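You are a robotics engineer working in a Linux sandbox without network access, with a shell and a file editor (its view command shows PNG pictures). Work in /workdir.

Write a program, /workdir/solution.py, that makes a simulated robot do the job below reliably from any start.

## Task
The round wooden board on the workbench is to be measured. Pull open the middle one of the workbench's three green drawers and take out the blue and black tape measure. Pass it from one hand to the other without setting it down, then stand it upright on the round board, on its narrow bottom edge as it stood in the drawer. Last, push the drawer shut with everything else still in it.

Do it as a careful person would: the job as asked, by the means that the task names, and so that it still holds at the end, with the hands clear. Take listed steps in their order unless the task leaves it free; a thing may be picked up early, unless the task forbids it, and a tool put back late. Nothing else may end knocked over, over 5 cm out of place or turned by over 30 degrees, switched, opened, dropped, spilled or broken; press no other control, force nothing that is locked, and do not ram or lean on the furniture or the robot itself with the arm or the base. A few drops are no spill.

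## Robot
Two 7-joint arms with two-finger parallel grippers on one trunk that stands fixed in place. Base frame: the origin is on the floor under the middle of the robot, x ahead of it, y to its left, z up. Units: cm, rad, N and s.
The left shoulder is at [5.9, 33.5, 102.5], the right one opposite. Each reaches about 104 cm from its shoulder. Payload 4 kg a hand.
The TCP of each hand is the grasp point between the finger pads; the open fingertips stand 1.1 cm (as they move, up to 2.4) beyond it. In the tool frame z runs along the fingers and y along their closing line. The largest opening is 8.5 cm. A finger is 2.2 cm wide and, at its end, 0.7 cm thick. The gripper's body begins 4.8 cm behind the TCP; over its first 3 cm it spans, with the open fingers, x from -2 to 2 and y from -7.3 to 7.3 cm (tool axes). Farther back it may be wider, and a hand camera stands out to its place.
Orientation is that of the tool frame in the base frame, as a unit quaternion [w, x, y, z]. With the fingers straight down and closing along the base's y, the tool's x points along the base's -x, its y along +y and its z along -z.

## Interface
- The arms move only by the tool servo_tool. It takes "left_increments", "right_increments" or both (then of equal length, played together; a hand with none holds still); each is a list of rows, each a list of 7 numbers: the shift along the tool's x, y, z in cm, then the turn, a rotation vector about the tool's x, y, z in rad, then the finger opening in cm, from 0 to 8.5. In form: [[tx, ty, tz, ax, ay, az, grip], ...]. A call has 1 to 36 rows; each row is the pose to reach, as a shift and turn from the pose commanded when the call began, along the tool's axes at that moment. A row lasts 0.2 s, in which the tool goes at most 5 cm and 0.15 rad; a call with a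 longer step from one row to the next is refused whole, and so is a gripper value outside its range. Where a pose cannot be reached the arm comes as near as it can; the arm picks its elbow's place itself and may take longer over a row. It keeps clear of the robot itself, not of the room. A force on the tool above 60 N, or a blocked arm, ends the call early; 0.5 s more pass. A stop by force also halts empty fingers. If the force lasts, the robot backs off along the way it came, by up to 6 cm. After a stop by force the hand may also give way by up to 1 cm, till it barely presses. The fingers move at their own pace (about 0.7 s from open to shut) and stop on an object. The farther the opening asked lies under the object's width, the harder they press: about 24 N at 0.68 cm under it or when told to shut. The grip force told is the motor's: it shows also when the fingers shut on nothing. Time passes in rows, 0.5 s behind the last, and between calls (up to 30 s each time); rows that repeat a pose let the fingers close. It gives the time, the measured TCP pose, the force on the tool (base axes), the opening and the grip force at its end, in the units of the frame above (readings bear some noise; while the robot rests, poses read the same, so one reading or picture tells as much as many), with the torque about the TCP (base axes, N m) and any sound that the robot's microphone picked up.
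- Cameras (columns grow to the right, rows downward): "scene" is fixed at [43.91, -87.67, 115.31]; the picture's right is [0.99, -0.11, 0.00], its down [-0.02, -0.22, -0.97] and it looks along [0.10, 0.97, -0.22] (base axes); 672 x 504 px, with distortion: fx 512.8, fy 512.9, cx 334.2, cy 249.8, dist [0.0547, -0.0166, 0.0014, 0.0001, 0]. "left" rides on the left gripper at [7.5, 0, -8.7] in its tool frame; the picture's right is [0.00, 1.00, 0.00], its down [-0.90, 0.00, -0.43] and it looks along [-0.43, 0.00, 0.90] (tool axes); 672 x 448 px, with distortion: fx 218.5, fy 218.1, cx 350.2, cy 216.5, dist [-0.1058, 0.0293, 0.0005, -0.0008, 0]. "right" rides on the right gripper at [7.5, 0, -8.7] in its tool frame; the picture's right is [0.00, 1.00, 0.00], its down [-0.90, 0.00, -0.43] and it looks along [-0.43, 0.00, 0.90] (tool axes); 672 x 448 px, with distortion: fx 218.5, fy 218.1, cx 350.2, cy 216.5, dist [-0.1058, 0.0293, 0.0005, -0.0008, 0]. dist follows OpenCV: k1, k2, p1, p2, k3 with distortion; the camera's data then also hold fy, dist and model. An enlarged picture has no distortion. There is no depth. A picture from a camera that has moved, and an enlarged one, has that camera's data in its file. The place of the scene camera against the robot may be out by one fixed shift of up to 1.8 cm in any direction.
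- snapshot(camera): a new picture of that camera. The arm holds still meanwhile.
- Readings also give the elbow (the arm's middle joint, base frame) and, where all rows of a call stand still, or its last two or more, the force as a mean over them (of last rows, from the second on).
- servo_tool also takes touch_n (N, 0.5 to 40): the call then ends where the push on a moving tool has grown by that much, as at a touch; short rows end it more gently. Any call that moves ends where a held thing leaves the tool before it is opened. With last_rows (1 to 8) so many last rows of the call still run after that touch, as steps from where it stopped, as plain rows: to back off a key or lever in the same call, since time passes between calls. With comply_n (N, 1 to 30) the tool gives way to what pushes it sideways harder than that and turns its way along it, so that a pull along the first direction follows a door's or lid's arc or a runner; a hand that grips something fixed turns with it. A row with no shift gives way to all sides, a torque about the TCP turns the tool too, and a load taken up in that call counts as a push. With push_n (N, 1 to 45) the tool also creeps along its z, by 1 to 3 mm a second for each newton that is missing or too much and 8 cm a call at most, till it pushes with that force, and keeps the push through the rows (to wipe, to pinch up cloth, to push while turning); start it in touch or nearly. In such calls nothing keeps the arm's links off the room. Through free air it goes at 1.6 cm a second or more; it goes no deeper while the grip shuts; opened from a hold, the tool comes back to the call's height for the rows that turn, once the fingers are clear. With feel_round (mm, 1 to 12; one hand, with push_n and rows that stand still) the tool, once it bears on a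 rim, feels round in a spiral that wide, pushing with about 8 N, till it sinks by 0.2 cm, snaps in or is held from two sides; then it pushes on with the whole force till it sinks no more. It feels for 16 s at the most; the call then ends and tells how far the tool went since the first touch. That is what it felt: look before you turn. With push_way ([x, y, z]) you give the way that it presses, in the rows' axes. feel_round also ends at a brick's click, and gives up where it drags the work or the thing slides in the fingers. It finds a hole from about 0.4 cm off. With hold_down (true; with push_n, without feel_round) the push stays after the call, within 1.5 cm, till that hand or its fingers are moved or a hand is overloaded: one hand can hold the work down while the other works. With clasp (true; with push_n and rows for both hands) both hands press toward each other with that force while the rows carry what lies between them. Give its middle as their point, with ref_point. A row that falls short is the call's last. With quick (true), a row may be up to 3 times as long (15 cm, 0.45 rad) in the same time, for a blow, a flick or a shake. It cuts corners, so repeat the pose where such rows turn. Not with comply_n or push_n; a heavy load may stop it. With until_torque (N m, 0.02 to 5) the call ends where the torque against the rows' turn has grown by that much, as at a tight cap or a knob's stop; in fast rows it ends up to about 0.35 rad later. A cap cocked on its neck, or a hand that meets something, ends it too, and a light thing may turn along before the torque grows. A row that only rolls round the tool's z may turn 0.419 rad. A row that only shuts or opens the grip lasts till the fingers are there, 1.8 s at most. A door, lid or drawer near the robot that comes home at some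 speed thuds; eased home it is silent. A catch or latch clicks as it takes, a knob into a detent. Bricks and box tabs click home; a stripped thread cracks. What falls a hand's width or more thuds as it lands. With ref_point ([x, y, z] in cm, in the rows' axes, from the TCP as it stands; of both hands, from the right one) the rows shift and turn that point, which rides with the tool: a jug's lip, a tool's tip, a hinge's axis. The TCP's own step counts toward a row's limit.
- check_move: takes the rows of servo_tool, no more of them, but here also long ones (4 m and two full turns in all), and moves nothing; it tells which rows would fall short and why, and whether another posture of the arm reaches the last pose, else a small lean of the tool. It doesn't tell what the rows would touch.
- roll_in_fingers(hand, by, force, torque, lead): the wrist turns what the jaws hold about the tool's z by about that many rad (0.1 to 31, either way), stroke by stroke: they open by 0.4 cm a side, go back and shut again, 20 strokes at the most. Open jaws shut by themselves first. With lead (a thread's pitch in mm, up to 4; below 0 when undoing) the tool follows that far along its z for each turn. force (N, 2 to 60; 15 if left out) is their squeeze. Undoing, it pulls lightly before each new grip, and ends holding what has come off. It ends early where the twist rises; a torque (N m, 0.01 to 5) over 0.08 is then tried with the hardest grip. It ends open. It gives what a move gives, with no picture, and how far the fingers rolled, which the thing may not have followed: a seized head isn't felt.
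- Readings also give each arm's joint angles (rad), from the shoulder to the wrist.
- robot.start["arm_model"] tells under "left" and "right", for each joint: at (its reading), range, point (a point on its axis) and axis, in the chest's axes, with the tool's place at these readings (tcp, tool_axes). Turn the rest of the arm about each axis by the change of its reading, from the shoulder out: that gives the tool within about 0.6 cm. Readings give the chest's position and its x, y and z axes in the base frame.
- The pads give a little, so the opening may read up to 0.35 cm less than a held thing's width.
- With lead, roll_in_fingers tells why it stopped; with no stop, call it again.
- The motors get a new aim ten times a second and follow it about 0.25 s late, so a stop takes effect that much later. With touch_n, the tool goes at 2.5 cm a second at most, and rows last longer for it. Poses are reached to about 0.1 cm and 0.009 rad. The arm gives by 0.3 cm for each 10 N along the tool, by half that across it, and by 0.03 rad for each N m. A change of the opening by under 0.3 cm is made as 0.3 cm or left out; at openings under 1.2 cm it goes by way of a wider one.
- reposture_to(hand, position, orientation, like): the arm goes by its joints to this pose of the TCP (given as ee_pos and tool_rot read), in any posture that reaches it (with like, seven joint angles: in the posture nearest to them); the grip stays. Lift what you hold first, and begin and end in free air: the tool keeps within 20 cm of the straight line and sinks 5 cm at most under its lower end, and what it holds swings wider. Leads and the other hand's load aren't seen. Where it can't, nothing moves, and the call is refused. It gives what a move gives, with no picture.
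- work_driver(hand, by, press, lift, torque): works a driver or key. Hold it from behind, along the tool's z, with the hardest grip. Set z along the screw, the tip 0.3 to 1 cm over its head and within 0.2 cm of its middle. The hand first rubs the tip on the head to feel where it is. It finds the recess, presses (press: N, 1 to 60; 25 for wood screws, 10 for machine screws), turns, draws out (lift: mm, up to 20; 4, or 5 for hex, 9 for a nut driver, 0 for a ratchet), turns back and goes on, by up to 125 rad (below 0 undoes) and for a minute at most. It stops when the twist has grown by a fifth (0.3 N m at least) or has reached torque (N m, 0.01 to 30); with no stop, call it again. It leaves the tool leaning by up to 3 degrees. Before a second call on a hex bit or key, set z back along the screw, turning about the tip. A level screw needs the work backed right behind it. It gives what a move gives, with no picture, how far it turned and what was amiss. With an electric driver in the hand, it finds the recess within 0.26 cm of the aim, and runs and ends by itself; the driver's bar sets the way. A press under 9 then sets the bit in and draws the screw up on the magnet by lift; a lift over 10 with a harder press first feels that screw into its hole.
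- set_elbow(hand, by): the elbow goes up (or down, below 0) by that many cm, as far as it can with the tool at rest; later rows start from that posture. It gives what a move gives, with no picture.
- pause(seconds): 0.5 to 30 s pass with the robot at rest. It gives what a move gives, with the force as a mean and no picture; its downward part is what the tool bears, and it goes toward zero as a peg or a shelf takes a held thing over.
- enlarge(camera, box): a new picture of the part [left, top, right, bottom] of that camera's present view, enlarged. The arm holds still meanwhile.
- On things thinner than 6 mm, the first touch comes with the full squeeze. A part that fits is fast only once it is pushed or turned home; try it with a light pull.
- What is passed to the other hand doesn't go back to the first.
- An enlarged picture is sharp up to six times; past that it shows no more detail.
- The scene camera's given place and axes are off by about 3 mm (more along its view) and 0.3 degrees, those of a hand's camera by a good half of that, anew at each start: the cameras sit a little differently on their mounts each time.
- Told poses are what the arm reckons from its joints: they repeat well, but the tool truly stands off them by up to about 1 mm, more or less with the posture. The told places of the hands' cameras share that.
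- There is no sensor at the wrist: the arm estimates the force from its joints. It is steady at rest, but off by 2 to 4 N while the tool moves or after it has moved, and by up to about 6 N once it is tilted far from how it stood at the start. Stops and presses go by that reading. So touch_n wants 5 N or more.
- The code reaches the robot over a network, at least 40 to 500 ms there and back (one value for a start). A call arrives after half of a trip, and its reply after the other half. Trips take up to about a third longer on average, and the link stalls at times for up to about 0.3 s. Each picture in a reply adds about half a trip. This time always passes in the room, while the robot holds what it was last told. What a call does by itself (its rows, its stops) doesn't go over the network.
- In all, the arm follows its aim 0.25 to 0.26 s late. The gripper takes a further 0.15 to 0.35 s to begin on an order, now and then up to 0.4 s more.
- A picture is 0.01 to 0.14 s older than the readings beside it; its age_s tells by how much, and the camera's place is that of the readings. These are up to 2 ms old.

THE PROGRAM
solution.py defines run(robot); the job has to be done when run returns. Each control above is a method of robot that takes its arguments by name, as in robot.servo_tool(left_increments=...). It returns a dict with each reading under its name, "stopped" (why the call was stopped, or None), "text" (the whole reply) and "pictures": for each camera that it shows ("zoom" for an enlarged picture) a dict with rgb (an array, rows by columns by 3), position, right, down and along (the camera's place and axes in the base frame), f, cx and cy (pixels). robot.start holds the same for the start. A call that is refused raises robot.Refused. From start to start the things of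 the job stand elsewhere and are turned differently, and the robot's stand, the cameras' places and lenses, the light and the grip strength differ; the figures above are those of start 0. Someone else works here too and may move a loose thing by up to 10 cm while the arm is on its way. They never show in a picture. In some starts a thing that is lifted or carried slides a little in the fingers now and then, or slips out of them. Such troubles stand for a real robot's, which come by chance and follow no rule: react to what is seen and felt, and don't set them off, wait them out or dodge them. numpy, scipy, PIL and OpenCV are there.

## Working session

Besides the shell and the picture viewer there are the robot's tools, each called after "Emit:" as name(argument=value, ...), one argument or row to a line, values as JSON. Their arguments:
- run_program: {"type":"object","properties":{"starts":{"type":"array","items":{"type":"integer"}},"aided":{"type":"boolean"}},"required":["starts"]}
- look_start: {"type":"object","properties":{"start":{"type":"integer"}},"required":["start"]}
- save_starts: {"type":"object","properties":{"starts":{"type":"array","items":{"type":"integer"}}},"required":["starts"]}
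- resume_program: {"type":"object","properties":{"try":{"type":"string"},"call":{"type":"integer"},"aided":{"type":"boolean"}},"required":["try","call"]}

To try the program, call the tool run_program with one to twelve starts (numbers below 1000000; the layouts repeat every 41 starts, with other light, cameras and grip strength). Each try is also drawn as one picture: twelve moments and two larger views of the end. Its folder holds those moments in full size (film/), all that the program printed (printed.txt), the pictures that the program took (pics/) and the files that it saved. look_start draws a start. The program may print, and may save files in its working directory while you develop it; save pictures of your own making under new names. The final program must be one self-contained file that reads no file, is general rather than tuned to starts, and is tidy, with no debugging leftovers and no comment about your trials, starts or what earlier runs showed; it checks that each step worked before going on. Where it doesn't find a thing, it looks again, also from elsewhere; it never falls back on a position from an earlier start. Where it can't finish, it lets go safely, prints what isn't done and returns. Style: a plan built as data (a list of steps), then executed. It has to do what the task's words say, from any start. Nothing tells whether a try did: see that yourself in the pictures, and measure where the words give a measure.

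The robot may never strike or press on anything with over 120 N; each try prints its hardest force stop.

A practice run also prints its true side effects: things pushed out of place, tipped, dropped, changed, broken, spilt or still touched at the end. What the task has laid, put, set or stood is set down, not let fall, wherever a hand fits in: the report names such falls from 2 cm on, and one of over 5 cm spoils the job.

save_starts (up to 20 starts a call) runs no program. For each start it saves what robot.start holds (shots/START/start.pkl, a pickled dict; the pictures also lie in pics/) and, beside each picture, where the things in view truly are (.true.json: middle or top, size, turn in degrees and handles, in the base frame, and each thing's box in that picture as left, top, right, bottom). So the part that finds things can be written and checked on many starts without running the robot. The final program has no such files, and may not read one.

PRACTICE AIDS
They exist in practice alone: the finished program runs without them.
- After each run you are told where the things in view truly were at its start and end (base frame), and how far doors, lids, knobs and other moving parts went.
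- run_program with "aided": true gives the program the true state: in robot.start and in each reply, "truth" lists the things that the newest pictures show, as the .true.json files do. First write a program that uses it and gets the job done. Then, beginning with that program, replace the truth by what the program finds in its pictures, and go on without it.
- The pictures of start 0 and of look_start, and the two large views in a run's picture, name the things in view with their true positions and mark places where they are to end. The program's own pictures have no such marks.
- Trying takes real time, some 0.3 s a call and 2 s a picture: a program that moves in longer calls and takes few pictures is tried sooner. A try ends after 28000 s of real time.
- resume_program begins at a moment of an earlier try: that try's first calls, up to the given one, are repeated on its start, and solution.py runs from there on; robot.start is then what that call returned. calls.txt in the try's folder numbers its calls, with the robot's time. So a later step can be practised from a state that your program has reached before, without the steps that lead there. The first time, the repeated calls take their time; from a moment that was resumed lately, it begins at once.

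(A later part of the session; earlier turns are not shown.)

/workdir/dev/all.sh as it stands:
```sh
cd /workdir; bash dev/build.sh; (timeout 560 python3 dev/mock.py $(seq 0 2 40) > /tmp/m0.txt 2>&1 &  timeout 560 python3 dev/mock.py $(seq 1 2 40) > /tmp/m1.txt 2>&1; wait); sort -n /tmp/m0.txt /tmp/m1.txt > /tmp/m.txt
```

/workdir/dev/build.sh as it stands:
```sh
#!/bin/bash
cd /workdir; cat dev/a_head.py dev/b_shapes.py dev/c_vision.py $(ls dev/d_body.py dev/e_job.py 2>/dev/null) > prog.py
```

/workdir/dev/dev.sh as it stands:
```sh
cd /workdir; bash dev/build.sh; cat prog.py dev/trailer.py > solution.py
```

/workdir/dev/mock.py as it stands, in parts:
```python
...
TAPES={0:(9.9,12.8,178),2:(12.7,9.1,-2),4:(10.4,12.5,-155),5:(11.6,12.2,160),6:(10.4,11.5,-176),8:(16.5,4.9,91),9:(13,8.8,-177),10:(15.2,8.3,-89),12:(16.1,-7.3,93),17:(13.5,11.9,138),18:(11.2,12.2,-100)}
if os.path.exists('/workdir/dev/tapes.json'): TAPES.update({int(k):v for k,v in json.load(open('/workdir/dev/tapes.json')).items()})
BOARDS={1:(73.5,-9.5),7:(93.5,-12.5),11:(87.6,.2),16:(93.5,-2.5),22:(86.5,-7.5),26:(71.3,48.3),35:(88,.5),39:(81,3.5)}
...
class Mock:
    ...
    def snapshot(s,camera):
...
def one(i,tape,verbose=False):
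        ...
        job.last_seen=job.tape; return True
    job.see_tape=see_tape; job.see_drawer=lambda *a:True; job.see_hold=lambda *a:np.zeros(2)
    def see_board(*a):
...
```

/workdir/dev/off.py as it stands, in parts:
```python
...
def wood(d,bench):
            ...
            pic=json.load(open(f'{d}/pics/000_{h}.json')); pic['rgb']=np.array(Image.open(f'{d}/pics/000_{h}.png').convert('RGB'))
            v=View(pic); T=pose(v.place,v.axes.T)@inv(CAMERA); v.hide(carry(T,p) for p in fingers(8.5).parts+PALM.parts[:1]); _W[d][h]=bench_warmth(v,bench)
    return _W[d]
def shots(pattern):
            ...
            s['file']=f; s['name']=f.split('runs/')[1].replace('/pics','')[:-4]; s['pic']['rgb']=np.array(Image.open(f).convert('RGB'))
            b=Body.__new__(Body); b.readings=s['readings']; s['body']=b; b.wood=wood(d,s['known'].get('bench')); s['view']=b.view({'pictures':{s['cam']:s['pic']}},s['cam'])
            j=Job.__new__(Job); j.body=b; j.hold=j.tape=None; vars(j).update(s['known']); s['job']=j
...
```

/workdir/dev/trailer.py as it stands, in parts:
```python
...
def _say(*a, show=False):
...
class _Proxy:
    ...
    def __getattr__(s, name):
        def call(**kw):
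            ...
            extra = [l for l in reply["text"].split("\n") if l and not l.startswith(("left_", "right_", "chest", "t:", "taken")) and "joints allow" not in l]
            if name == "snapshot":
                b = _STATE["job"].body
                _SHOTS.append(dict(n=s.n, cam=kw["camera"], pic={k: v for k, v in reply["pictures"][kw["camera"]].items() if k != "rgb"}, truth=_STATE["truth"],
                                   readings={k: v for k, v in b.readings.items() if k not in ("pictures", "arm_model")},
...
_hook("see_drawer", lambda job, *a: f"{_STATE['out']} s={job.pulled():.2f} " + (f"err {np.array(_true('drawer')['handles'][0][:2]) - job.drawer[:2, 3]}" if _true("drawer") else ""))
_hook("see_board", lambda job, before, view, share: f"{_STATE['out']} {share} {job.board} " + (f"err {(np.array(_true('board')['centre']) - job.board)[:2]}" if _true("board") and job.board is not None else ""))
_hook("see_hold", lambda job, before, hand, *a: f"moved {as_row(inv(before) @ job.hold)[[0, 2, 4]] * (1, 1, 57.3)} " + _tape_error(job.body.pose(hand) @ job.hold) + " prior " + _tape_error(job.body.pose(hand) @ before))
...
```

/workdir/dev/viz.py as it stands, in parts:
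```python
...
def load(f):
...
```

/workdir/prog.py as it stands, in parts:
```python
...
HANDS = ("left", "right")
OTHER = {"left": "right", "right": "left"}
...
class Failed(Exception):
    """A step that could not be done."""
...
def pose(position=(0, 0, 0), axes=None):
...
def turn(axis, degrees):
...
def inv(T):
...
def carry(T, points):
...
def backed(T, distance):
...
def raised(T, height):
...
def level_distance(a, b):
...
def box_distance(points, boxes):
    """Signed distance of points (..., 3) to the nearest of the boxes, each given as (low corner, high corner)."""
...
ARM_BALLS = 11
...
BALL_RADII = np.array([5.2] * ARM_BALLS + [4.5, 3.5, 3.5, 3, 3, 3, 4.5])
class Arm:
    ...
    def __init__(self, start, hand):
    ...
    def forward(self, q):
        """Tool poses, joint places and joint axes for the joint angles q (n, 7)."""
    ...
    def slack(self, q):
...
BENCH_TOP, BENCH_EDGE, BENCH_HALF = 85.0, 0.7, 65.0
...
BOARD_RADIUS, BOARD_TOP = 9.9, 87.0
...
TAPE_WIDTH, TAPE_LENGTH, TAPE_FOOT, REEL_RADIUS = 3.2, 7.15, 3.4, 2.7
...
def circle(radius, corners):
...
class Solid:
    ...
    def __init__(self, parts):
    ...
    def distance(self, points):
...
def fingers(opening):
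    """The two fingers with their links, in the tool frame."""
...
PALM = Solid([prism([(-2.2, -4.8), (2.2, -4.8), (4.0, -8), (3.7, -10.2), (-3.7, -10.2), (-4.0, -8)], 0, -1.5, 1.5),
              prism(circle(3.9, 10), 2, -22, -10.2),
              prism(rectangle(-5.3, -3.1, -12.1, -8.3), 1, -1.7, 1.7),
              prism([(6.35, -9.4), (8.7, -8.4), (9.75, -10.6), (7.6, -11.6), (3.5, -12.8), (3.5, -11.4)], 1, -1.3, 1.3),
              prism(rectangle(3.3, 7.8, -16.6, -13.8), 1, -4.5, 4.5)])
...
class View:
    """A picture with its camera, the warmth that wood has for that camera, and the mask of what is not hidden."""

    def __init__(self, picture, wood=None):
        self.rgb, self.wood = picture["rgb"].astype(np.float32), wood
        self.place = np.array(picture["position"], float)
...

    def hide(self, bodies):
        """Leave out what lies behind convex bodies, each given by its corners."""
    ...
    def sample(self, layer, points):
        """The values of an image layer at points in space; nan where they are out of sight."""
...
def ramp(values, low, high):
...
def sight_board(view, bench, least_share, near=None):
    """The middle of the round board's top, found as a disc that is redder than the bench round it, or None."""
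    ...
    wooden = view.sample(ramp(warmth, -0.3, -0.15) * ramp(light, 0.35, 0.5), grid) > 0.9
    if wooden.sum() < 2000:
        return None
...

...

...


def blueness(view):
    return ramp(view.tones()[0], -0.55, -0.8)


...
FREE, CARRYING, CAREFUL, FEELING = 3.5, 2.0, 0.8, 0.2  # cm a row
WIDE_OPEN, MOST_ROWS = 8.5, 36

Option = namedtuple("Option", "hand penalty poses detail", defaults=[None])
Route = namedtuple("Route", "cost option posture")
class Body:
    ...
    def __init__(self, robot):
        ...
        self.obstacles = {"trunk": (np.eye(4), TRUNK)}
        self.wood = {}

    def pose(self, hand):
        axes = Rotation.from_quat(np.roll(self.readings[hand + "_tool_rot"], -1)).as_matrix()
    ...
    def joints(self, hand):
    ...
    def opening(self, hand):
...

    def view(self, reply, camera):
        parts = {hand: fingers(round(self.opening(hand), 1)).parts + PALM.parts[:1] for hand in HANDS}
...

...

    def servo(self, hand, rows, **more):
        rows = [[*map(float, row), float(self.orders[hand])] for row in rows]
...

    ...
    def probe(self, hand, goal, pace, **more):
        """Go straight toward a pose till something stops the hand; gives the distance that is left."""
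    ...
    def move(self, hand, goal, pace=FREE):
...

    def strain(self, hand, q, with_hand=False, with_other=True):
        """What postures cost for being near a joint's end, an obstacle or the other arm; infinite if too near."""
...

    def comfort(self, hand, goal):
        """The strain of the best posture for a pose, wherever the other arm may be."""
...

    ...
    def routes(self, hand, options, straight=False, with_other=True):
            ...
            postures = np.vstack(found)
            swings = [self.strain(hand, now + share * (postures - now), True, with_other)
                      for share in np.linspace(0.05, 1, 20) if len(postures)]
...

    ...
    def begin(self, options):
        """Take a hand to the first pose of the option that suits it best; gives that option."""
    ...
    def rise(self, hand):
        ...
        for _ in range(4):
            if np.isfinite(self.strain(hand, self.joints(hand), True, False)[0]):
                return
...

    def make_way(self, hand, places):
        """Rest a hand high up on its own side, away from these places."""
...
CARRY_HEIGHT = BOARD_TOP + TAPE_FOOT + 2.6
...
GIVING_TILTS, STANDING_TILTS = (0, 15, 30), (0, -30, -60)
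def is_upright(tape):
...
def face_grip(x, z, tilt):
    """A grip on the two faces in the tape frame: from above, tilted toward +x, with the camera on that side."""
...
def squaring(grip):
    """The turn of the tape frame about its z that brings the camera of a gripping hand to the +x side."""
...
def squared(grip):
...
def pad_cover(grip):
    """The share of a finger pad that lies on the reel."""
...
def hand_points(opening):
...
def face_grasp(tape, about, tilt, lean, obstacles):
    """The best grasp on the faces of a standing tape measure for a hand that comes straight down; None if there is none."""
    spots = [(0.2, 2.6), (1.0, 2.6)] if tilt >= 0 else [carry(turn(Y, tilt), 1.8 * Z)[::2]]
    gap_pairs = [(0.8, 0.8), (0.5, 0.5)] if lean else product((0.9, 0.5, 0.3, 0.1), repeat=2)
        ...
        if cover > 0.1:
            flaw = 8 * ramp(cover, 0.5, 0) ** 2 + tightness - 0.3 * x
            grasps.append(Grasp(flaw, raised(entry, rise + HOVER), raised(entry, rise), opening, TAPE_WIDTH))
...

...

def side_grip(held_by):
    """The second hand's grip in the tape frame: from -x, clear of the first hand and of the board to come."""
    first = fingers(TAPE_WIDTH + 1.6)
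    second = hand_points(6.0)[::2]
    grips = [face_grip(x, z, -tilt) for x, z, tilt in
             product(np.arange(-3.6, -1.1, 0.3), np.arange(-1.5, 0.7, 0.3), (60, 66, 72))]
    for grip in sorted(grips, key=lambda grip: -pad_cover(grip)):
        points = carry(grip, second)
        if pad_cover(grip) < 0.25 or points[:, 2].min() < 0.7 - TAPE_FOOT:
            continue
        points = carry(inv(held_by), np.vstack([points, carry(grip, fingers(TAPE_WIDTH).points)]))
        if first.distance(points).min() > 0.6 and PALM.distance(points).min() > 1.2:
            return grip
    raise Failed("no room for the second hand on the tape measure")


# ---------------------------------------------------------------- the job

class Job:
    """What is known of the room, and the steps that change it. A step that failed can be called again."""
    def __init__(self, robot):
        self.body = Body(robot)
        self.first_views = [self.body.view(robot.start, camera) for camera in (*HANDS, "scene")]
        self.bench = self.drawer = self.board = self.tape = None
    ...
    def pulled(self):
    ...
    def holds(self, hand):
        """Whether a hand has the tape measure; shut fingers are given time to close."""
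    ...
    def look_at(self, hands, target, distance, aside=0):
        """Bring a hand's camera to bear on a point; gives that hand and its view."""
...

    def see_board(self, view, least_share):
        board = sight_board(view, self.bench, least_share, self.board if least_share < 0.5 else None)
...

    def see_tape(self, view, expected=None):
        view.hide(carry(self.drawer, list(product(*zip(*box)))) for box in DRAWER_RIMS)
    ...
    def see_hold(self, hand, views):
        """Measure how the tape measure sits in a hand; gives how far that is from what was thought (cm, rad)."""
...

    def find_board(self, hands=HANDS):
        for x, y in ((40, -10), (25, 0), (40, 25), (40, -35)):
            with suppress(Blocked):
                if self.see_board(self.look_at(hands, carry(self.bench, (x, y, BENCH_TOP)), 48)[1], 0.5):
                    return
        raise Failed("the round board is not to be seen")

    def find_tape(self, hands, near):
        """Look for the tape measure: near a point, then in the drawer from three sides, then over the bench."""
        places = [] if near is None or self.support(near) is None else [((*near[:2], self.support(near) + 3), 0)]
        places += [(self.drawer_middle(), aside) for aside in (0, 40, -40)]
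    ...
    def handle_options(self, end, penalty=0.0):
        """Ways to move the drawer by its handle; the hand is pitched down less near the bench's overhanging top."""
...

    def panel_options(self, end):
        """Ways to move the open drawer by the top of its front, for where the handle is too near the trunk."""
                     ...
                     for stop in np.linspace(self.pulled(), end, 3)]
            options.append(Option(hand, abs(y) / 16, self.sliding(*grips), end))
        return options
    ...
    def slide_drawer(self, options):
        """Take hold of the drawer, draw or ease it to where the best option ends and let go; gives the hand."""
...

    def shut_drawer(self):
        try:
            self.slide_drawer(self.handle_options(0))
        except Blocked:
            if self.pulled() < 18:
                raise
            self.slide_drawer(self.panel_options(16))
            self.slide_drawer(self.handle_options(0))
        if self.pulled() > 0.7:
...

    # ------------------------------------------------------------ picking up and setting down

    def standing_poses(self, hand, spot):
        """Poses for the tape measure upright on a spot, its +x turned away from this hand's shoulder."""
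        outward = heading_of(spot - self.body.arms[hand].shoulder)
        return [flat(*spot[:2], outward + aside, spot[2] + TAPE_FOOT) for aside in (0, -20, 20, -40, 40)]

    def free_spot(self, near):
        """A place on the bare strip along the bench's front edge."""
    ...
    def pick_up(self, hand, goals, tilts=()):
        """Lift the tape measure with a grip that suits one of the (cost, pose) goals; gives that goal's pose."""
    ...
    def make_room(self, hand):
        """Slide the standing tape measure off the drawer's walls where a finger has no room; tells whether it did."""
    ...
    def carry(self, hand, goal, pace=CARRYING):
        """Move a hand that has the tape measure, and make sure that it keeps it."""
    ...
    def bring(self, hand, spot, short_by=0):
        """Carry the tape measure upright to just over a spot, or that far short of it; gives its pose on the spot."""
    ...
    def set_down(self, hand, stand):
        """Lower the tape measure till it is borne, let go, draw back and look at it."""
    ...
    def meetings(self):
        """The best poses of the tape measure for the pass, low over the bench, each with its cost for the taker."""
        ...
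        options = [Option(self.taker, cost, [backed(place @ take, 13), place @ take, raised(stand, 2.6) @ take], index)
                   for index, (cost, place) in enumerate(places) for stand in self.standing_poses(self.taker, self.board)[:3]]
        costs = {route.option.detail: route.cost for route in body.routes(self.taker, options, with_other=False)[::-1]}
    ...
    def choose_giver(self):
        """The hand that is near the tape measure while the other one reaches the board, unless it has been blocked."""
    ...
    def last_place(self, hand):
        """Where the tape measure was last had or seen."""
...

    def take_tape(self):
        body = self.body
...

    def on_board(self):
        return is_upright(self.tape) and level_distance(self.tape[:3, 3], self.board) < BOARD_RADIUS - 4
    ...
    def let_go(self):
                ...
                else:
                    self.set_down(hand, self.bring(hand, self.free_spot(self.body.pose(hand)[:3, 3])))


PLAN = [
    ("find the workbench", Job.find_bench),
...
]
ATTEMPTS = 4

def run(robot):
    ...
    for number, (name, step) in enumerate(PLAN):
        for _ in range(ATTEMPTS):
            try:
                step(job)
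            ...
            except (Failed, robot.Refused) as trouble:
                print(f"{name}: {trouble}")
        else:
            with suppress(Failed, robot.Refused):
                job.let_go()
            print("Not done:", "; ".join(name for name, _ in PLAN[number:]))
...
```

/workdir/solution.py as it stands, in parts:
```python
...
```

```bash
cd /workdir; python3 - <<'E'
def edit(p,pairs):
    s=open(p).read()
    for a,b in pairs:
        if isinstance(a,tuple): a=s[s.index(a[0]):s.index(a[1])]
        assert s.count(a)==1,(p,a)
        s=s.replace(a,b)
    open(p,'w').write(s)
edit('dev/c_vision.py',[
('''    def __init__(self, picture, wood=None):
        self.rgb, self.wood = picture["rgb"].astype(np.float32), wood''','''    def __init__(self, picture, camera, wood):
        self.rgb, self.camera, self.wood = picture["rgb"].astype(np.float32), camera, wood'''),
(('    if wooden.sum() < 2000:','def blueness'),'''    glaring = view.sample(red, grid) > 248
    if (wooden & ~glaring).sum() < 2000:
        return None
    redness -= np.median(redness[wooden & ~glaring])
    wooden &= redness < 0.2
    reach = int(13 / cell)
    radius = cell * np.hypot(*np.mgrid[-reach:reach + 1, -reach:reach + 1])
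    zones = (radius < BOARD_RADIUS, (radius > BOARD_RADIUS) & (radius < 12.5))

    def shares(layer):
        return [cv2.filter2D(layer, -1, zone / zones[0].sum(), borderType=cv2.BORDER_CONSTANT) for zone in zones]

    best, middle = 0, None
    for level in (0.02, 0.035, 0.05, 0.07):
        known = wooden & (~glaring | (redness > level))
        inside_seen, around_seen = shares(known * 1.0)
        inside, around = shares(np.where(known, 2 * ramp(redness, 0.6 * level, 1.4 * level) - 1, 0))
        fits = (inside_seen > least_share) & (inside > 0.6 * inside_seen) & (around < -0.5 * around_seen)
        score = np.where(fits & (near is None or level_distance(grid, near) < 16), inside - 0.5 * around, 0)
        if score.max() > best:
            best, middle = score.max(), grid.reshape(-1, 3)[score.argmax()]
    return middle


'''),
])
edit('dev/d_body.py',[
('''        self.wood = {}
''','''        self.wood = {}
        self.least_margin = MARGIN
'''),
("WIDE_OPEN, MOST_ROWS = 8.5, 36\n","WIDE_OPEN, MOST_ROWS = 8.5, 36\nMARGIN = 0.15  # share of a comfortable distance that is kept from obstacles and from the joints' ends\n"),
(('    def view(self','    def servo('),'''    def view(self, picture, camera):
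        parts = [carry(self.pose(hand), part) for hand in HANDS
                 for part in fingers(round(self.opening(hand), 1)).parts + PALM.parts[:1]]
        return View(picture, camera, self.wood.get(camera)).hide(parts)

    def look(self, camera):
        return self.view(self.robot.snapshot(camera=camera)["pictures"][camera], camera)

    def look_closer(self, view, middle, radius):
        """An enlarged and newly exposed picture of a level circle; None if that is out of sight."""
        pixels = view.pixels(middle + np.insert(circle(radius, 24), 2, 0, axis=1))
        pixels = np.clip(pixels[np.isfinite(pixels[:, 0])], 0, view.clear.shape[::-1]).astype(int)
        if not len(pixels) or np.ptp(pixels, axis=0).min() < 60:
            return None
        box = [*pixels.min(0).tolist(), *pixels.max(0).tolist()]
        return self.view(self.robot.enlarge(camera=view.camera, box=box)["pictures"]["zoom"], view.camera)

'''),
(('    def strain(','    def comfort('),'''    def clearance(self, hand, q, with_hand=False, with_other=True):
        """How far the arm in these postures is from the obstacles and from the other arm."""
        count = None if with_hand else ARM_BALLS
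        balls = self.arms[hand].balls(q)[:, :count]
        room = [box_distance(carry(inv(frame), balls), boxes) for name, (frame, boxes) in self.obstacles.items()
                if with_hand or name != "drawer"]
        if with_other:
            others = self.arms[OTHER[hand]].balls(self.joints(OTHER[hand]))[0]
            room.append((cdist(balls.reshape(-1, 3), others) - BALL_RADII).min(1).reshape(len(q), -1) - 1)
        return (np.min(room, 0) - BALL_RADII[:count]).min(1)

    def strain(self, hand, q, **checks):
        """What postures cost for being near an obstacle, a joint's end or full stretch; infinite if too near."""
        arm = self.arms[hand]
        margins = np.array([self.clearance(hand, q, **checks) / 8, arm.slack(q) / 0.4, (np.abs(q[:, 3]) - 0.2) / 0.6])
        cost = (4 * ramp(margins, 1, 0) ** 2 + 15 * ramp(margins, MARGIN, 0)).sum(0)
        cost += ramp(np.abs(q[:, 5]), 0.4, 0) + ramp(arm.forward(q)[1][:, 3, 2], 125, 90)
        return np.where(margins.min(0) > self.least_margin, cost, np.inf)

'''),
("self.strain(hand, now + share * (postures - now), True, with_other)","self.strain(hand, now + share * (postures - now), with_hand=True, with_other=with_other)"),
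("if np.isfinite(self.strain(hand, self.joints(hand), True, False)[0]):","if self.clearance(hand, self.joints(hand), with_hand=True, with_other=False)[0] > 1.5:"),
])
edit('dev/e_job.py',[
("spots = [(0.2, 2.6), (1.0, 2.6)]","spots = [(0.5, 2.6), (1.1, 2.6)]"),
("flaw = 8 * ramp(cover, 0.5, 0) ** 2 + tightness - 0.3 * x","flaw = 8 * ramp(cover, 0.5, 0) ** 2 + tightness + 0.6 * (0.5 - x) * (tilt >= 0)"),
(('def side_grip','# ---------------------------------------------------------------- the job'),'''def side_grip(held_by):
    """The second hand's grip in the tape frame: from -x, clear of the first hand and of the board to come; or None."""
    first, second = fingers(TAPE_WIDTH + 1.6), hand_points(6.0)[::2]
    spots = product(np.arange(-4.2, -1.1, 0.3), np.arange(-1.5, 0.7, 0.3), (54, 60, 66, 72))
    grips = sorted((face_grip(x, z, -tilt) for x, z, tilt in spots), key=lambda grip: grip[2, 2] - pad_cover(grip))
    for room, grip in product((0.6, 0.25), grips):
        points = carry(grip, second)
        if pad_cover(grip) > room / 2 + 0.05 and points[:, 2].min() > room - TAPE_FOOT:
            points = carry(inv(held_by), np.vstack([points, carry(grip, fingers(TAPE_WIDTH).points)]))
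            if first.distance(points).min() > room and PALM.distance(points).min() > 2 * room:
                return grip
    return None


'''),
('[self.body.view(robot.start, camera) for camera in (*HANDS, "scene")]','[self.body.view(robot.start["pictures"][camera], camera) for camera in (*HANDS, "scene")]'),
(('    def see_board(','    def see_tape('),'''    def see_board(self, view, least_share, about=None):
        """Look for the board where it was, or anywhere about a point; enlarging helps where the wood is overexposed."""
        near = self.board if about is None else None
        board = sight_board(view, self.bench, least_share, near)
        if board is None:
            view = self.body.look_closer(view, near if about is None else about, 20)
            board = view and sight_board(view, self.bench, least_share, near)
        if board is not None:
            self.board = board
        return board is not None

'''),
(('    def find_board(','    def find_tape('),'''    def find_board(self, hands=HANDS):
        looks = [(hands, (36, -12)), *product(zip(hands), ((25, -8), (40, 25), (40, -35)))]
        for lookers, (x, y) in looks:
            target = carry(self.bench, (x, y, BENCH_TOP))
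            with suppress(Blocked):
                if self.see_board(self.look_at(lookers, target, 48)[1], 0.5, target):
                    return
        raise Failed("the round board is not to be seen")

'''),
("def panel_options(self, end):","def panel_options(self, end, penalty=0.0):"),
("Option(hand, abs(y) / 16,","Option(hand, penalty + abs(y) / 16,"),
(('    def shut_drawer(','    # ------------------------------------------------------------ picking up'),'''    def shut_drawer(self):
        for _ in range(2):
            self.slide_drawer(self.handle_options(0) + (self.panel_options(16, 4) if self.pulled() > 19 else []))
            if self.pulled() < 0.7:
                return
        raise Failed("the drawer is not shut")

'''),
("for aside in (0, -20, 20, -40, 40)]","for aside in (0, -15, 15, -30, 30, -45, 45)]"),
("self.standing_poses(self.taker, self.board)[:3]]","self.standing_poses(self.taker, self.board)[1:3]]"),
(('    def take_tape(','    def on_board('),'''    def put_aside(self, hand):
        """Stand what a hand has on the bare bench."""
        place = self.body.pose(hand)[:3, 3]
        self.body.make_way(OTHER[hand], [place])
        self.set_down(hand, self.bring(hand, self.free_spot(place)))

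    def take_tape(self):
        body, trouble = self.body, Failed("the tape measure could not be gripped")
        for _ in range(5):
            if self.holds(self.giver):
                if body.opening(self.giver) < TAPE_WIDTH + 1:
                    rise = max(0, CARRY_HEIGHT - (body.pose(self.giver) @ self.hold)[2, 3])
                    return self.carry(self.giver, raised(body.pose(self.giver), rise))
                self.put_aside(self.giver)
            if self.tape is None:
                if self.giver:
                    body.make_way(self.taker, [body.pose(self.giver)[:3, 3]])
                self.find_tape([self.giver] if self.giver else HANDS, self.last_place(self.giver))
            self.giver = self.choose_giver()
            self.taker = OTHER[self.giver]
            body.make_way(self.taker, [self.tape[:3, 3], carry(self.bench, (10, 0, 0))])
            try:
                if not is_upright(self.tape):
                    stands = self.standing_poses(self.giver, self.free_spot(self.tape[:3, 3]))
                    self.pick_up(self.giver, [(0, raised(stand, 4)) for stand in stands])
                elif not self.make_room(self.giver):
                    self.meeting = self.pick_up(self.giver, self.meetings(), GIVING_TILTS)
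                    return
            except Blocked as blocked:
                self.tries[self.giver] += 1
                trouble = blocked
            except Moved:
                continue
        raise trouble

    def pass_tape(self):
        body = self.body
        if not self.holds(self.taker):
            if not self.holds(self.giver):
                self.take_tape()
            self.meet()
        body.grip(self.giver, TAPE_WIDTH + 1.6)
        passed = body.opening(self.taker) > TAPE_WIDTH - 0.6
        body.probe(self.giver, backed(body.pose(self.giver), 9), CARRYING)
        if not passed:
            raise Failed("the second hand did not keep the tape measure")

    def second_grip(self):
        """The taker's grip on the tape measure as the giver has it; without room for one the giver starts afresh."""
        grip = side_grip(squared(inv(self.hold)))
        if grip is None:
            self.put_aside(self.giver)
            raise Failed("there was no room for the second hand on the tape measure")
        return grip

    def meet(self):
        """Hold the tape measure out and close the second hand on it."""
        body, giver, taker = self.body, self.giver, self.taker
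        self.carry(giver, self.meeting @ squared(inv(self.hold)))
        grip = self.second_grip()
        body.orders[taker] = WIDE_OPEN
        body.begin([Option(taker, 0, [backed(self.meeting @ grip, 13), self.meeting @ grip,
                                      stand @ pose((-12, 0, 4)) @ grip, stand @ grip])
                    for stand in self.standing_poses(taker, self.board)])
        for _ in range(2):
            if np.all(self.see_hold(giver, [body.look(taker), body.look(giver)]) < (0.8, 0.15)):
                break
            self.carry(giver, self.meeting @ squared(inv(self.hold)), CAREFUL)
        if not self.holds(giver):
            raise Failed(f"the tape measure slipped from the {giver} hand")
        tape = body.pose(giver) @ self.hold
        take = tape @ inv(squaring(inv(self.hold))) @ self.second_grip()
        body.orders[taker] = 6.0
        body.move(taker, backed(take, 6), CARRYING)
        if body.probe(taker, take, 0.4, touch_n=8) > 0.6 or abs(body.grip(taker, 0) - TAPE_WIDTH) > 0.5:
            body.grip(taker, 6.0)
            body.probe(taker, backed(take, 13), CARRYING)
            raise Failed("the second hand missed the tape measure")
        self.hold = inv(body.pose(taker)) @ tape

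'''),
("self.set_down(hand, self.bring(hand, self.free_spot(self.body.pose(hand)[:3, 3])))\n\n\nPLAN","self.put_aside(hand)\n\n\nPLAN"),
("ATTEMPTS = 4","ATTEMPTS = 6"),
('''        for _ in range(ATTEMPTS):
''','''        job.body.least_margin = MARGIN
        for _ in range(ATTEMPTS):
'''),
('''                print(f"{name}: {trouble}")
''','''                print(f"{name}: {trouble}")
                if isinstance(trouble, Blocked):
                    job.body.least_margin /= 3
'''),
])
edit('dev/off.py',[("View(pic)","View(pic,h,None)"),("b.view({'pictures':{s['cam']:s['pic']}},s['cam'])","b.view(s['pic'],s['cam'])")])
edit('dev/trailer.py',[('if name == "snapshot":','if name in ("snapshot", "enlarge"):'),('reply["pictures"][kw["camera"]].items()','reply["pictures"][kw["camera"] if name == "snapshot" else "zoom"].items()'),("before, view, share:","before, view, share, *a:")])
import json
t=json.load(open('dev/tapes.json')); t.update({'38':[10.7,11.2,-79],'39':[11.8,8.7,-32],'40':[14.2,6.6,-1]}); json.dump(t,open('dev/tapes.json','w'))
E
bash dev/build.sh; timeout 500 python3 t5.py '01[456]*' 1,1.2 | tail -8; cat > t3.py <<'E'
import sys,json,time; sys.path[:0]=['/workdir','/workdir/dev']
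from prog import *
for x,z,t in ((1.1,2.6,0),(.5,2.6,0),(.5,3.5,0),(1,3.3,0),(1,2.6,15),(.5,2.6,30),(1,2.9,30),(.2,2.1,0),(0,1.6,0),(1,1.6,0),(.2,2.6,-10),(1,2.6,-10),(1,2.6,-20),(-.5,3,-20),(2,2.6,45)):
    t0=time.time(); g=side_grip(face_grip(x,z,t)); print(x,z,t,None if g is None else f'{pad_cover(g):.2f} {g[:3,3].round(1)} {np.degrees(np.arccos(-g[2,2])):.0f}',f'{time.time()-t0:.1f}s')
E
python3 t3.py
```

```text
016_start38/072_right False seen 0.96 clip 0.67 [0.36  nan]
016_start38/078_right False seen 0.36 clip 0.14 [1.43  nan]
016_start38/087_right False seen 0.97 clip 0.59 [0.36  nan]
016_start73/087_right False seen 0.96 clip 0.18 [0.29  nan]
016_start73/089_right False seen 0.31 clip 0.07 [nan nan]
130 clip percentiles [0.   0.04 0.17 0.3  0.96]
1 36 found [1.   0.92] bad [0 0]
0 79 found [0.97 0.75] bad [0 1]
1.1 2.6 0 0.82 [-1.8  0.  -0.9] 66 0.1s
0.5 2.6 0 0.62 [-2.4  0.  -0.9] 66 0.1s
0.5 3.5 0 0.90 [-1.5  0.  -0.9] 66 0.1s
1 3.3 0 0.94 [-1.5  0.  -0.3] 66 0.1s
1 2.6 15 0.95 [-1.2  0.  -0.9] 66 0.0s
0.5 2.6 30 0.86 [-1.8  0.  -0.6] 60 0.0s
1 2.9 30 0.95 [-1.5  0.  -0.3] 54 0.0s
0.2 2.1 0 0.66 [-2.1  0.  -1.2] 66 0.2s
0 1.6 0 0.34 [-3.   0.  -1.2] 60 0.3s
1 1.6 0 0.36 [-3.6  0.   0.6] 66 0.1s
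0.2 2.6 -10 0.68 [-2.4  0.  -0.6] 72 0.2s
1 2.6 -10 0.51 [-3.   0.  -0.3] 66 0.1s
1 2.6 -20 0.59 [-2.7  0.  -0.6] 72 0.3s
-0.5 3 -20 0.18 [-4.2  0.  -0.3] 72 0.3s
2 2.6 45 0.98 [-1.2  0.  -0.3] 54 0.0s
```

```bash
cd /workdir; timeout 500 python3 t5.py '01[456]*' 1.2 | grep -v nan | tail -8; python3 - <<'E'
p='dev/mock.py'; s=open(p).read()
s=s.replace("job.see_hold=lambda *a:np.zeros(2)","job.see_hold=lambda *a:np.zeros(2)")
open(p,'w').write(s)
E
cat > dev/inject.py <<'E'


# ---------------------------------------------------------------- injected drops (development only)
SCENES = None
_plain_carry = Job.carry


def _carry(job, hand, goal, *a):
    _plain_carry(job, hand, goal, *a)
    key = (_STATE["step"][:4])
    _STATE[key] = _STATE.get(key, 0) + 1
    scene = SCENES.get((round(job.bench[0, 3] / 2.5), round(job.bench[1, 3] / 2.5))) if isinstance(SCENES, dict) else SCENES[int(abs(job.body.robot.start["left_ee_pos"][0]) * 100) % len(SCENES)]
    for step, count, lean in scene:
        if (step, count) == (key, _STATE[key]):
            body = job.body
            tape = goal @ job.hold
            _say("INJECT", scene, "at", carry(inv(job.bench), tape[:3, 3]), show=True)
            if lean:
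                sign = 1 if (tape[:3, 1] @ (body.arms[hand].shoulder - tape[:3, 3])) < 0 else -1
                body.probe(hand, tape @ turn(X, sign * lean) @ inv(job.hold), CARRYING)
            body.grip(hand, 7)
            body.probe(hand, raised(body.pose(hand), 4), CARRYING)
            body.grip(hand, 0)
            _plain_carry(job, hand, raised(goal, 4), *a)


Job.carry = _carry
E
bash dev/all.sh; grep -c . /tmp/m.txt; grep "FAIL\|short\|Error" /tmp/m.txt | cut -c1-250; grep -o "^[0-9]* \|[lr][0-9][0-9]\.[0-9]\|[lr][5-9]\.[0-9]" /tmp/m.txt | tr '\n' ' '
```

```text
014_start52/068_right False seen 0.89 clip 0.24 [3.31]
130 clip percentiles [0.   0.04 0.17 0.3  0.96]
1 36 found [0.92] bad [0]
0 79 found [0.75] bad [1]
41
0  l5.6 1  2  3  4  l5.5 5  6  7  8  9  10  11  12  13  r5.6 l6.9 14  r6.1 l14.9 15  16  17  18  19  20  21  22  23  24  25  26  r7.7 27  r5.2 28  29  l5.3 l5.1 30  31  32  33  34  35  36  37  38  39  40  
```

```bash
cd /workdir; python3 - <<'E'
import json,pickle
for d in ('016_start32','016_start73','016_start10282'): print(json.load(open(f'runs/{d}/pics/000_left.json'))['position'], json.load(open(f'runs/{d}/pics/000_scene.json'))['position'])
E
ls shots | wc -l; cat /tmp/m.txt | awk '{print $1}' | wc -l; python3 - <<'E'
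import pickle
for i in (32,1,13,26): 
    s=pickle.load(open(f'/workdir/shots/{i}/start.pkl','rb')); print(s['left_ee_pos'],s['right_ee_pos'])
E
```

```text
[31.0, 25.21, 123.53] [39.96, 93.86, 129.0]
[37.13, 30.9, 113.95] [16.3, -80.24, 107.68]
[36.87, 31.45, 115.98] [27.32, -81.63, 117.24]
41
41
[38.48, 25.18, 114.94] [44.93, -9.65, 112.4]
[48.77, 23.79, 106.23] [42.94, -16.48, 115.11]
[45.83, -4.17, 115.37] [42.94, -45.74, 107.04]
[39.9, 43.78, 112.81] [36.99, 6.65, 102.34]
```

```bash
cd /workdir; cat > dev/inj.sh <<'E'
# usage: bash dev/inj.sh '{start:[(step,count,lean)]}'
cd /workdir; bash dev/dev.sh; python3 - "$1" <<'P'
import sys,pickle
sc=eval(sys.argv[1]); m={round(pickle.load(open(f'shots/{i}/start.pkl','rb'))['left_ee_pos'][0]*100):v for i,v in sc.items()}
s=open('dev/inject.py').read().replace('SCENES = None',f'SCENES = {m}')
open('solution.py','a').write(s)
P
E
python3 - <<'E'
p='dev/inject.py'; s=open(p).read()
a=s[s.index('    scene = '):s.index('    for step, count')]
s=s.replace(a,'    scene = SCENES.get(round(job.body.robot.start["left_ee_pos"][0] * 100), [])\n')
open(p,'w').write(s)
E
bash dev/inj.sh '{1:[("take",1,0)],5:[("take",2,0)],9:[("take",1,30)],2:[("pass",1,50)],13:[("pass",1,0)],3:[("stan",1,0)],6:[("stan",2,50)],17:[("stan",1,50)]}'; tail -25 solution.py | head -5
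```

```text
# ---------------------------------------------------------------- injected drops (development only)
SCENES = {4877: [('take', 1, 0)], 4305: [('take', 2, 0)], 4311: [('take', 1, 30)], 4308: [('pass', 1, 50)], 4583: [('pass', 1, 0)], 4366: [('stan', 1, 0)], 4043: [('stan', 2, 50)], 4048: [('stan', 1, 50)]}
_plain_carry = Job.carry
```

Emit:
run_program(
  starts=[1,5,9,2,13,3,6,17],
  aided=true,
)

```text
start 1: the program ran to its end; ended at 266 s after 103 calls; force stops 0; side effects: none; picture: runs/018_start1/film.png
truly, at the start (base frame, cm): 
truly, at the end (base frame, cm): measuring drawer middle [76.9, 3.0, 71.5], slid to -0.0 (shut 0.0, open 32.0); tape measure middle [73.8, -8.9, 90.3], turned -115.0 degrees; cherry cheese board middle [73.7, -9.1, 86.0], turned 137.0 degrees; tool rest middle [60.4, 83.4, 103.6], turned to -0.0 degrees (shut -30.0, open 10.0); rest clamp lever middle [63.3, 77.2, 95.0], turned to 0.0 degrees (shut 0.0, open 70.0); base clamp lever middle [62.8, 75.3, 80.6], turned to 0.0 degrees (shut 0.0, open 60.0)
truly, parts that move: measuring drawer slides from 0 (shut) to 320 (open) mm: 273.1 at the start, -0 to 273.2 on the way, -0 at the end; tool rest turns from -30 (shut) to 10 (open) degrees: -0 at the start, -0 to -0 on the way, -0 at the end; rest clamp lever turns from 0 (shut) to 70 (open) degrees: 0 at the start, 0 to 0 on the way, 0 at the end; base clamp lever turns from 0 (shut) to 60 (open) degrees: 0 at the start, 0 to 0 on the way, 0 at the end; calliper leg turns from 0 (shut) to 70 (open) degrees: 0 at the start, 0 to 0 on the way, 0 at the end; abrasives drawer slides from 0 (shut) to 320 (open) mm: 0 at the start, 0 to 0 on the way, 0 at the end; finishes cupboard door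 turns from 0 (shut) to 105 (open) degrees: 0 at the start, 0 to 0 on the way, 0 at the end; belt door turns from 0 (shut) to 85 (open) degrees: 0 at the start, 0 to 0 on the way, 0 at the end
[24 68s] INJECT [('take', 1, 0)] at [-12.89  10.32  80.  ]
take the tape measure out: the tape measure slipped from the left hand
[62 155s] serv right stopped in row 5 (right hand): the held thing left the tool; the commanded pose is now the measured one
stand it on the round board: the tape measure slipped from the right hand
Done.

start 5: the program ran to its end; ended at 214 s after 83 calls; force stops 0; side effects: none; picture: runs/018_start5/film.png
truly, at the start (base frame, cm): measuring drawer middle [81.9, 3.0, 71.5], slid to 0.0 (shut 0.0, open 32.0); cherry cheese board middle [90.2, -11.1, 86.0], turned 68.0 degrees
truly, at the end (base frame, cm): measuring drawer middle [81.9, 3.0, 71.5], slid to -0.0 (shut 0.0, open 32.0); tape measure middle [91.1, -10.6, 90.3], turned -150.0 degrees; cherry cheese board middle [90.2, -11.1, 86.0], turned 68.0 degrees; red-capped centre marker middle [35.5, 85.2, 107.2], turned 0.0 degrees; hook magnet middle [39.0, 86.6, 107.7], turned 0.0 degrees; hex key middle [38.5, 85.6, 97.4], turned 0.0 degrees; steel drift pin middle [34.2, 83.5, 93.2], turned 0.0 degrees; rest clamp lever middle [68.3, 77.2, 95.0], turned to 0.0 degrees (shut 0.0, open 70.0); speed dial middle [30.9, 88.6, 117.5], turned to 54.0 degrees (shut 0.0, open 270.0); tool rest middle [65.4, 83.4, 103.6], turned to -0.0 degrees (shut -30.0, open 10.0)
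truly, parts that move: measuring drawer slides from 0 (shut) to 320 (open) mm: 0 at the start, 0 to 294 on the way, -0 at the end; lathe parts drawer slides from 0 (shut) to 320 (open) mm: 0 at the start, 0 to 0 on the way, 0 at the end; speed dial turns from 0 (shut) to 270 (open) degrees: 54 at the start, 54 to 54 on the way, 54 at the end; belt door turns from 0 (shut) to 85 (open) degrees: 0 at the start, 0 to 0 on the way, 0 at the end; start button slides from 0 (shut) to 4 (open) mm: -0 at the start, -0 to -0 on the way, -0 at the end; stop button slides from 0 (shut) to 4 (open) mm: -0 at the start, -0 to -0 on the way, -0 at the end; tool rest turns from -30 (shut) to 10 (open) degrees: -0 at the start, -0 to -0 on the way, -0 at the end; rest clamp lever turns from 0 (shut) to 70 (open) degrees: 0 at the start, 0 to 0 on the way, 0 at the end
[25 67s] INJECT [('take', 2, 0)] at [-18.    12.58  92.93]
[26 69s] serv left heard: thud
take the tape measure out: the tape measure slipped from the left hand
Done.

start 9: the program ran to its end; ended at 218 s after 82 calls; force stops 0; side effects: none; picture: runs/018_start9/film.png
truly, at the start (base frame, cm): measuring drawer middle [81.9, -2.0, 71.5], slid to 0.0 (shut 0.0, open 32.0); cherry cheese board middle [93.6, -16.6, 86.0], turned 151.0 degrees
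truly, at the end (base frame, cm): measuring drawer middle [81.9, -2.0, 71.5], slid to 0.0 (shut 0.0, open 32.0); tape measure middle [93.3, -16.5, 90.3], turned -154.0 degrees; cherry cheese board middle [93.6, -16.6, 86.0], turned 151.0 degrees
truly, parts that move: measuring drawer slides from 0 (shut) to 320 (open) mm: 0 at the start, 0 to 296.9 on the way, 0 at the end; lathe parts drawer slides from 0 (shut) to 320 (open) mm: 0 at the start, 0 to 0 on the way, 0 at the end; abrasives drawer slides from 0 (shut) to 320 (open) mm: 0 at the start, 0 to 0 on the way, 0 at the end; calliper leg turns from 0 (shut) to 70 (open) degrees: 0 at the start, 0 to 0 on the way, 0 at the end; finishes cupboard door turns from 0 (shut) to 105 (open) degrees: 0 at the start, 0 to 0 on the way, 0 at the end; rest clamp lever turns from 0 (shut) to 70 (open) degrees: 0 at the start, 0 to 0 on the way, 0 at the end
[24 68s] INJECT [('take', 1, 30)] at [-16.27   8.79  80.  ]
take the tape measure out: the tape measure slipped from the left hand
Done.

start 2: the program ran to its end; ended at 361 s after 130 calls; force stops 0; side effects: none; picture: runs/018_start2/film.png
truly, at the start (base frame, cm): measuring drawer middle [71.9, 3.0, 71.5], slid to 0.0 (shut 0.0, open 32.0); cherry cheese board middle [93.5, -12.5, 86.0], turned 90.0 degrees
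truly, at the end (base frame, cm): measuring drawer middle [71.9, 3.0, 71.5], slid to 0.0 (shut 0.0, open 32.0); tape measure middle [93.3, -12.1, 90.3], turned -166.0 degrees; cherry cheese board middle [93.5, -12.5, 86.0], turned 90.0 degrees; red-capped centre marker middle [25.5, 85.2, 107.2], turned 0.0 degrees; hook magnet middle [29.0, 86.6, 107.7], turned 0.0 degrees; hex key middle [28.5, 85.6, 97.4], turned 0.0 degrees; steel drift pin middle [24.2, 83.4, 93.2], turned 0.0 degrees; rest clamp lever middle [58.3, 77.2, 95.0], turned to 0.0 degrees (shut 0.0, open 70.0); belt door middle [11.8, 87.4, 103.0], turned to 0.0 degrees (shut 0.0, open 85.0); start button middle [13.0, 90.1, 118.8], slid to -0.0 (shut 0.0, open 0.4); base clamp lever middle [57.8, 75.3, 80.6], turned to 0.0 degrees (shut 0.0, open 60.0); stop button middle [8.0, 90.1, 118.8], slid to -0.0 (shut 0.0, open 0.4); hand brush middle [81.5, -43.9, 88.9], turned 92.0 degrees
truly, parts that move: measuring drawer slides from 0 (shut) to 320 (open) mm: 0 at the start, 0 to 223.4 on the way, 0 at the end; tool rest turns from -30 (shut) to 10 (open) degrees: -0 at the start, -0 to -0 on the way, -0 at the end; rest clamp lever turns from 0 (shut) to 70 (open) degrees: 0 at the start, 0 to 0 on the way, 0 at the end; belt door turns from 0 (shut) to 85 (open) degrees: 0 at the start, 0 to 0 on the way, 0 at the end; start button slides from 0 (shut) to 4 (open) mm: -0 at the start, -0 to -0 on the way, -0 at the end; base clamp lever turns from 0 (shut) to 60 (open) degrees: 0 at the start, 0 to 0 on the way, 0 at the end; stop button slides from 0 (shut) to 4 (open) mm: -0 at the start, -0 to -0 on the way, -0 at the end; abrasives drawer slides from 0 (shut) to 320 (open) mm: 0 at the start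, 0 to 0 on the way, 0 at the end
[27 79s] serv left stopped in row 14 (left hand): the held thing left the tool; the commanded pose is now the measured one
pass it to the other hand: the tape measure slipped from the left hand
[44 125s] serv left stopped in row 11 (left hand): the held thing left the tool; the commanded pose is now the measured one
pass it to the other hand: the tape measure slipped from the left hand
[68 189s] INJECT [('pass', 1, 50)] at [ 6.16 11.41 94.6 ]
Done.

start 13: the program ran to its end; ended at 104 s after 39 calls; force stops 0; side effects: tape measure was let fall 3 cm into its place; picture: runs/018_start13/film.png
truly, at the start (base frame, cm): measuring drawer middle [63.6, -52.2, 71.5], slid to 0.0 (shut 0.0, open 32.0); cherry cheese board middle [65.3, -77.6, 86.0], turned -137.0 degrees; sanding disc middle [78.7, -53.5, 85.6], turned -127.0 degrees
truly, at the end (base frame, cm): measuring drawer middle [43.5, -32.1, 71.5], slid to 28.44 (shut 0.0, open 32.0); tape measure middle [73.6, -27.0, 88.3], turned -100.0 degrees; cherry cheese board middle [65.3, -77.6, 86.0], turned -137.0 degrees; hand brush middle [37.1, -92.3, 88.9], turned 47.0 degrees
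truly, parts that move: measuring drawer slides from 0 (shut) to 320 (open) mm: 0 at the start, 0 to 284.4 on the way, 284.4 at the end; calliper leg turns from 0 (shut) to 70 (open) degrees: 0 at the start, 0 to 0 on the way, 0 at the end
[27 73s] INJECT [('pass', 1, 0)] at [10. 24. 93.]
pass it to the other hand: the tape measure slipped from the left hand
pass it to the other hand: no clear way for the arm
pass it to the other hand: no clear way for the arm
pass it to the other hand: no clear way for the arm
pass it to the other hand: no clear way for the arm
pass it to the other hand: no clear way for the arm
Not done: pass it to the other hand; stand it on the round board; move the hands away; push the drawer shut; clear the hands

start 3: the program ran to its end; ended at 234 s after 88 calls; force stops 0; side effects: cheese board was pushed out of place; picture: runs/018_start3/film.png
truly, at the start (base frame, cm): measuring drawer middle [71.9, -2.0, 71.5], slid to 0.0 (shut 0.0, open 32.0); cherry cheese board middle [90.4, -17.9, 86.0], turned 5.0 degrees
truly, at the end (base frame, cm): measuring drawer middle [71.9, -2.0, 71.5], slid to -0.0 (shut 0.0, open 32.0); tape measure middle [84.2, -10.6, 90.3], turned 17.0 degrees; cherry cheese board middle [84.1, -10.8, 86.0], turned 51.0 degrees; tool rest middle [55.4, 78.4, 103.6], turned to -0.0 degrees (shut -30.0, open 10.0); base clamp lever middle [57.8, 70.3, 80.6], turned to 0.0 degrees (shut 0.0, open 60.0)
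truly, parts that move: measuring drawer slides from 0 (shut) to 320 (open) mm: 0 at the start, 0 to 225.4 on the way, -0 at the end; abrasives drawer slides from 0 (shut) to 320 (open) mm: 0 at the start, 0 to 0 on the way, 0 at the end; calliper leg turns from 0 (shut) to 70 (open) degrees: 0 at the start, 0 to 0 on the way, 0 at the end; finishes cupboard door turns from 0 (shut) to 105 (open) degrees: 0 at the start, 0 to 0 on the way, 0 at the end; lathe parts drawer slides from 0 (shut) to 320 (open) mm: 0 at the start, 0 to 0 on the way, 0 at the end; tool rest turns from -30 (shut) to 10 (open) degrees: -0 at the start, -0 to -0 on the way, -0 at the end; base clamp lever turns from 0 (shut) to 60 (open) degrees: 0 at the start, 0 to 0 on the way, 0 at the end
[41 113s] INJECT [('stan', 1, 0)] at [ 28.39 -21.    94.4 ]
stand it on the round board: the tape measure slipped from the right hand
Done.

start 6: the program ran to its end; ended at 135 s after 62 calls; force stops 0; side effects: none; picture: runs/018_start6/film.png
truly, at the start (base frame, cm): measuring drawer middle [81.9, 3.0, 71.5], slid to 0.0 (shut 0.0, open 32.0); cherry cheese board middle [89.1, -3.8, 86.0], turned 98.0 degrees
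truly, at the end (base frame, cm): 
truly, parts that move: measuring drawer slides from 0 (shut) to 320 (open) mm: 0 at the start, 0 to 294.8 on the way, 294.8 at the end; lathe parts drawer slides from 0 (shut) to 320 (open) mm: 0 at the start, 0 to 0 on the way, 0 at the end; abrasives drawer slides from 0 (shut) to 320 (open) mm: 0 at the start, 0 to 0 on the way, 0 at the end; tool rest turns from -30 (shut) to 10 (open) degrees: -0 at the start, -0 to -0 on the way, -0 at the end; rest clamp lever turns from 0 (shut) to 70 (open) degrees: 0 at the start, 0 to 0 on the way, 0 at the end; calliper leg turns from 0 (shut) to 70 (open) degrees: 0 at the start, 0 to 0 on the way, 0 at the end; belt door turns from 0 (shut) to 85 (open) degrees: 0 at the start, 0 to 0 on the way, 0 at the end
[41 97s] INJECT [('stan', 2, 50)] at [28.4 -6.2 94.4]
stand it on the round board: the tape measure slipped from the right hand
stand it on the round board: no clear way for the arm
stand it on the round board: no clear way for the arm
stand it on the round board: no clear way for the arm
stand it on the round board: no clear way for the arm
stand it on the round board: no clear way for the arm
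Not done: stand it on the round board; move the hands away; push the drawer shut; clear the hands

start 17: the program ran to its end; ended at 118 s after 49 calls; force stops 0; side effects: tape tipped; tape was dropped, not set down; tape measure was let fall 6 cm into its place; picture: runs/018_start17/film.png
truly, at the start (base frame, cm): measuring drawer middle [86.9, 8.0, 71.5], slid to 0.0 (shut 0.0, open 32.0); cherry cheese board middle [89.5, -2.6, 86.0], turned -99.0 degrees
truly, at the end (base frame, cm): measuring drawer middle [57.4, 8.0, 71.5], slid to 29.47 (shut 0.0, open 32.0); tape measure middle [84.1, -19.2, 86.6], turned -152.0 degrees; cherry cheese board middle [89.5, -2.5, 86.0], turned -98.0 degrees; hand brush middle [96.5, -39.0, 88.9], turned 92.0 degrees; outside callipers middle [71.5, 7.4, 68.9], turned 90.0 degrees; folding rule middle [57.0, 5.0, 70.3], turned 90.0 degrees; calliper leg middle [75.0, 5.5, 68.9], turned to 0.0 degrees (shut 0.0, open 70.0); ruler middle [63.5, 8.0, 68.7], turned 90.0 degrees; lathe parts drawer middle [86.9, -29.2, 71.5], slid to 0.0 (shut 0.0, open 32.0); pencil middle [48.0, 3.0, 69.0], turned 95.0 degrees
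truly, parts that move: measuring drawer slides from 0 (shut) to 320 (open) mm: 0 at the start, 0 to 294.7 on the way, 294.7 at the end; lathe parts drawer slides from 0 (shut) to 320 (open) mm: 0 at the start, 0 to 0 on the way, 0 at the end; calliper leg turns from 0 (shut) to 70 (open) degrees: 0 at the start, 0 to 0 on the way, 0 at the end; abrasives drawer slides from 0 (shut) to 320 (open) mm: 0 at the start, 0 to 0 on the way, 0 at the end; finishes cupboard door turns from 0 (shut) to 105 (open) degrees: 0 at the start, 0 to 0 on the way, 0 at the end
[39 98s] INJECT [('stan', 1, 50)] at [ 15.15 -19.45  94.4 ]
stand it on the round board: the tape measure slipped from the right hand
stand it on the round board: no clear way for the arm
stand it on the round board: no clear way for the arm
stand it on the round board: no clear way for the arm
stand it on the round board: no clear way for the arm
stand it on the round board: no clear way for the arm
Not done: stand it on the round board; move the hands away; push the drawer shut; clear the hands
```

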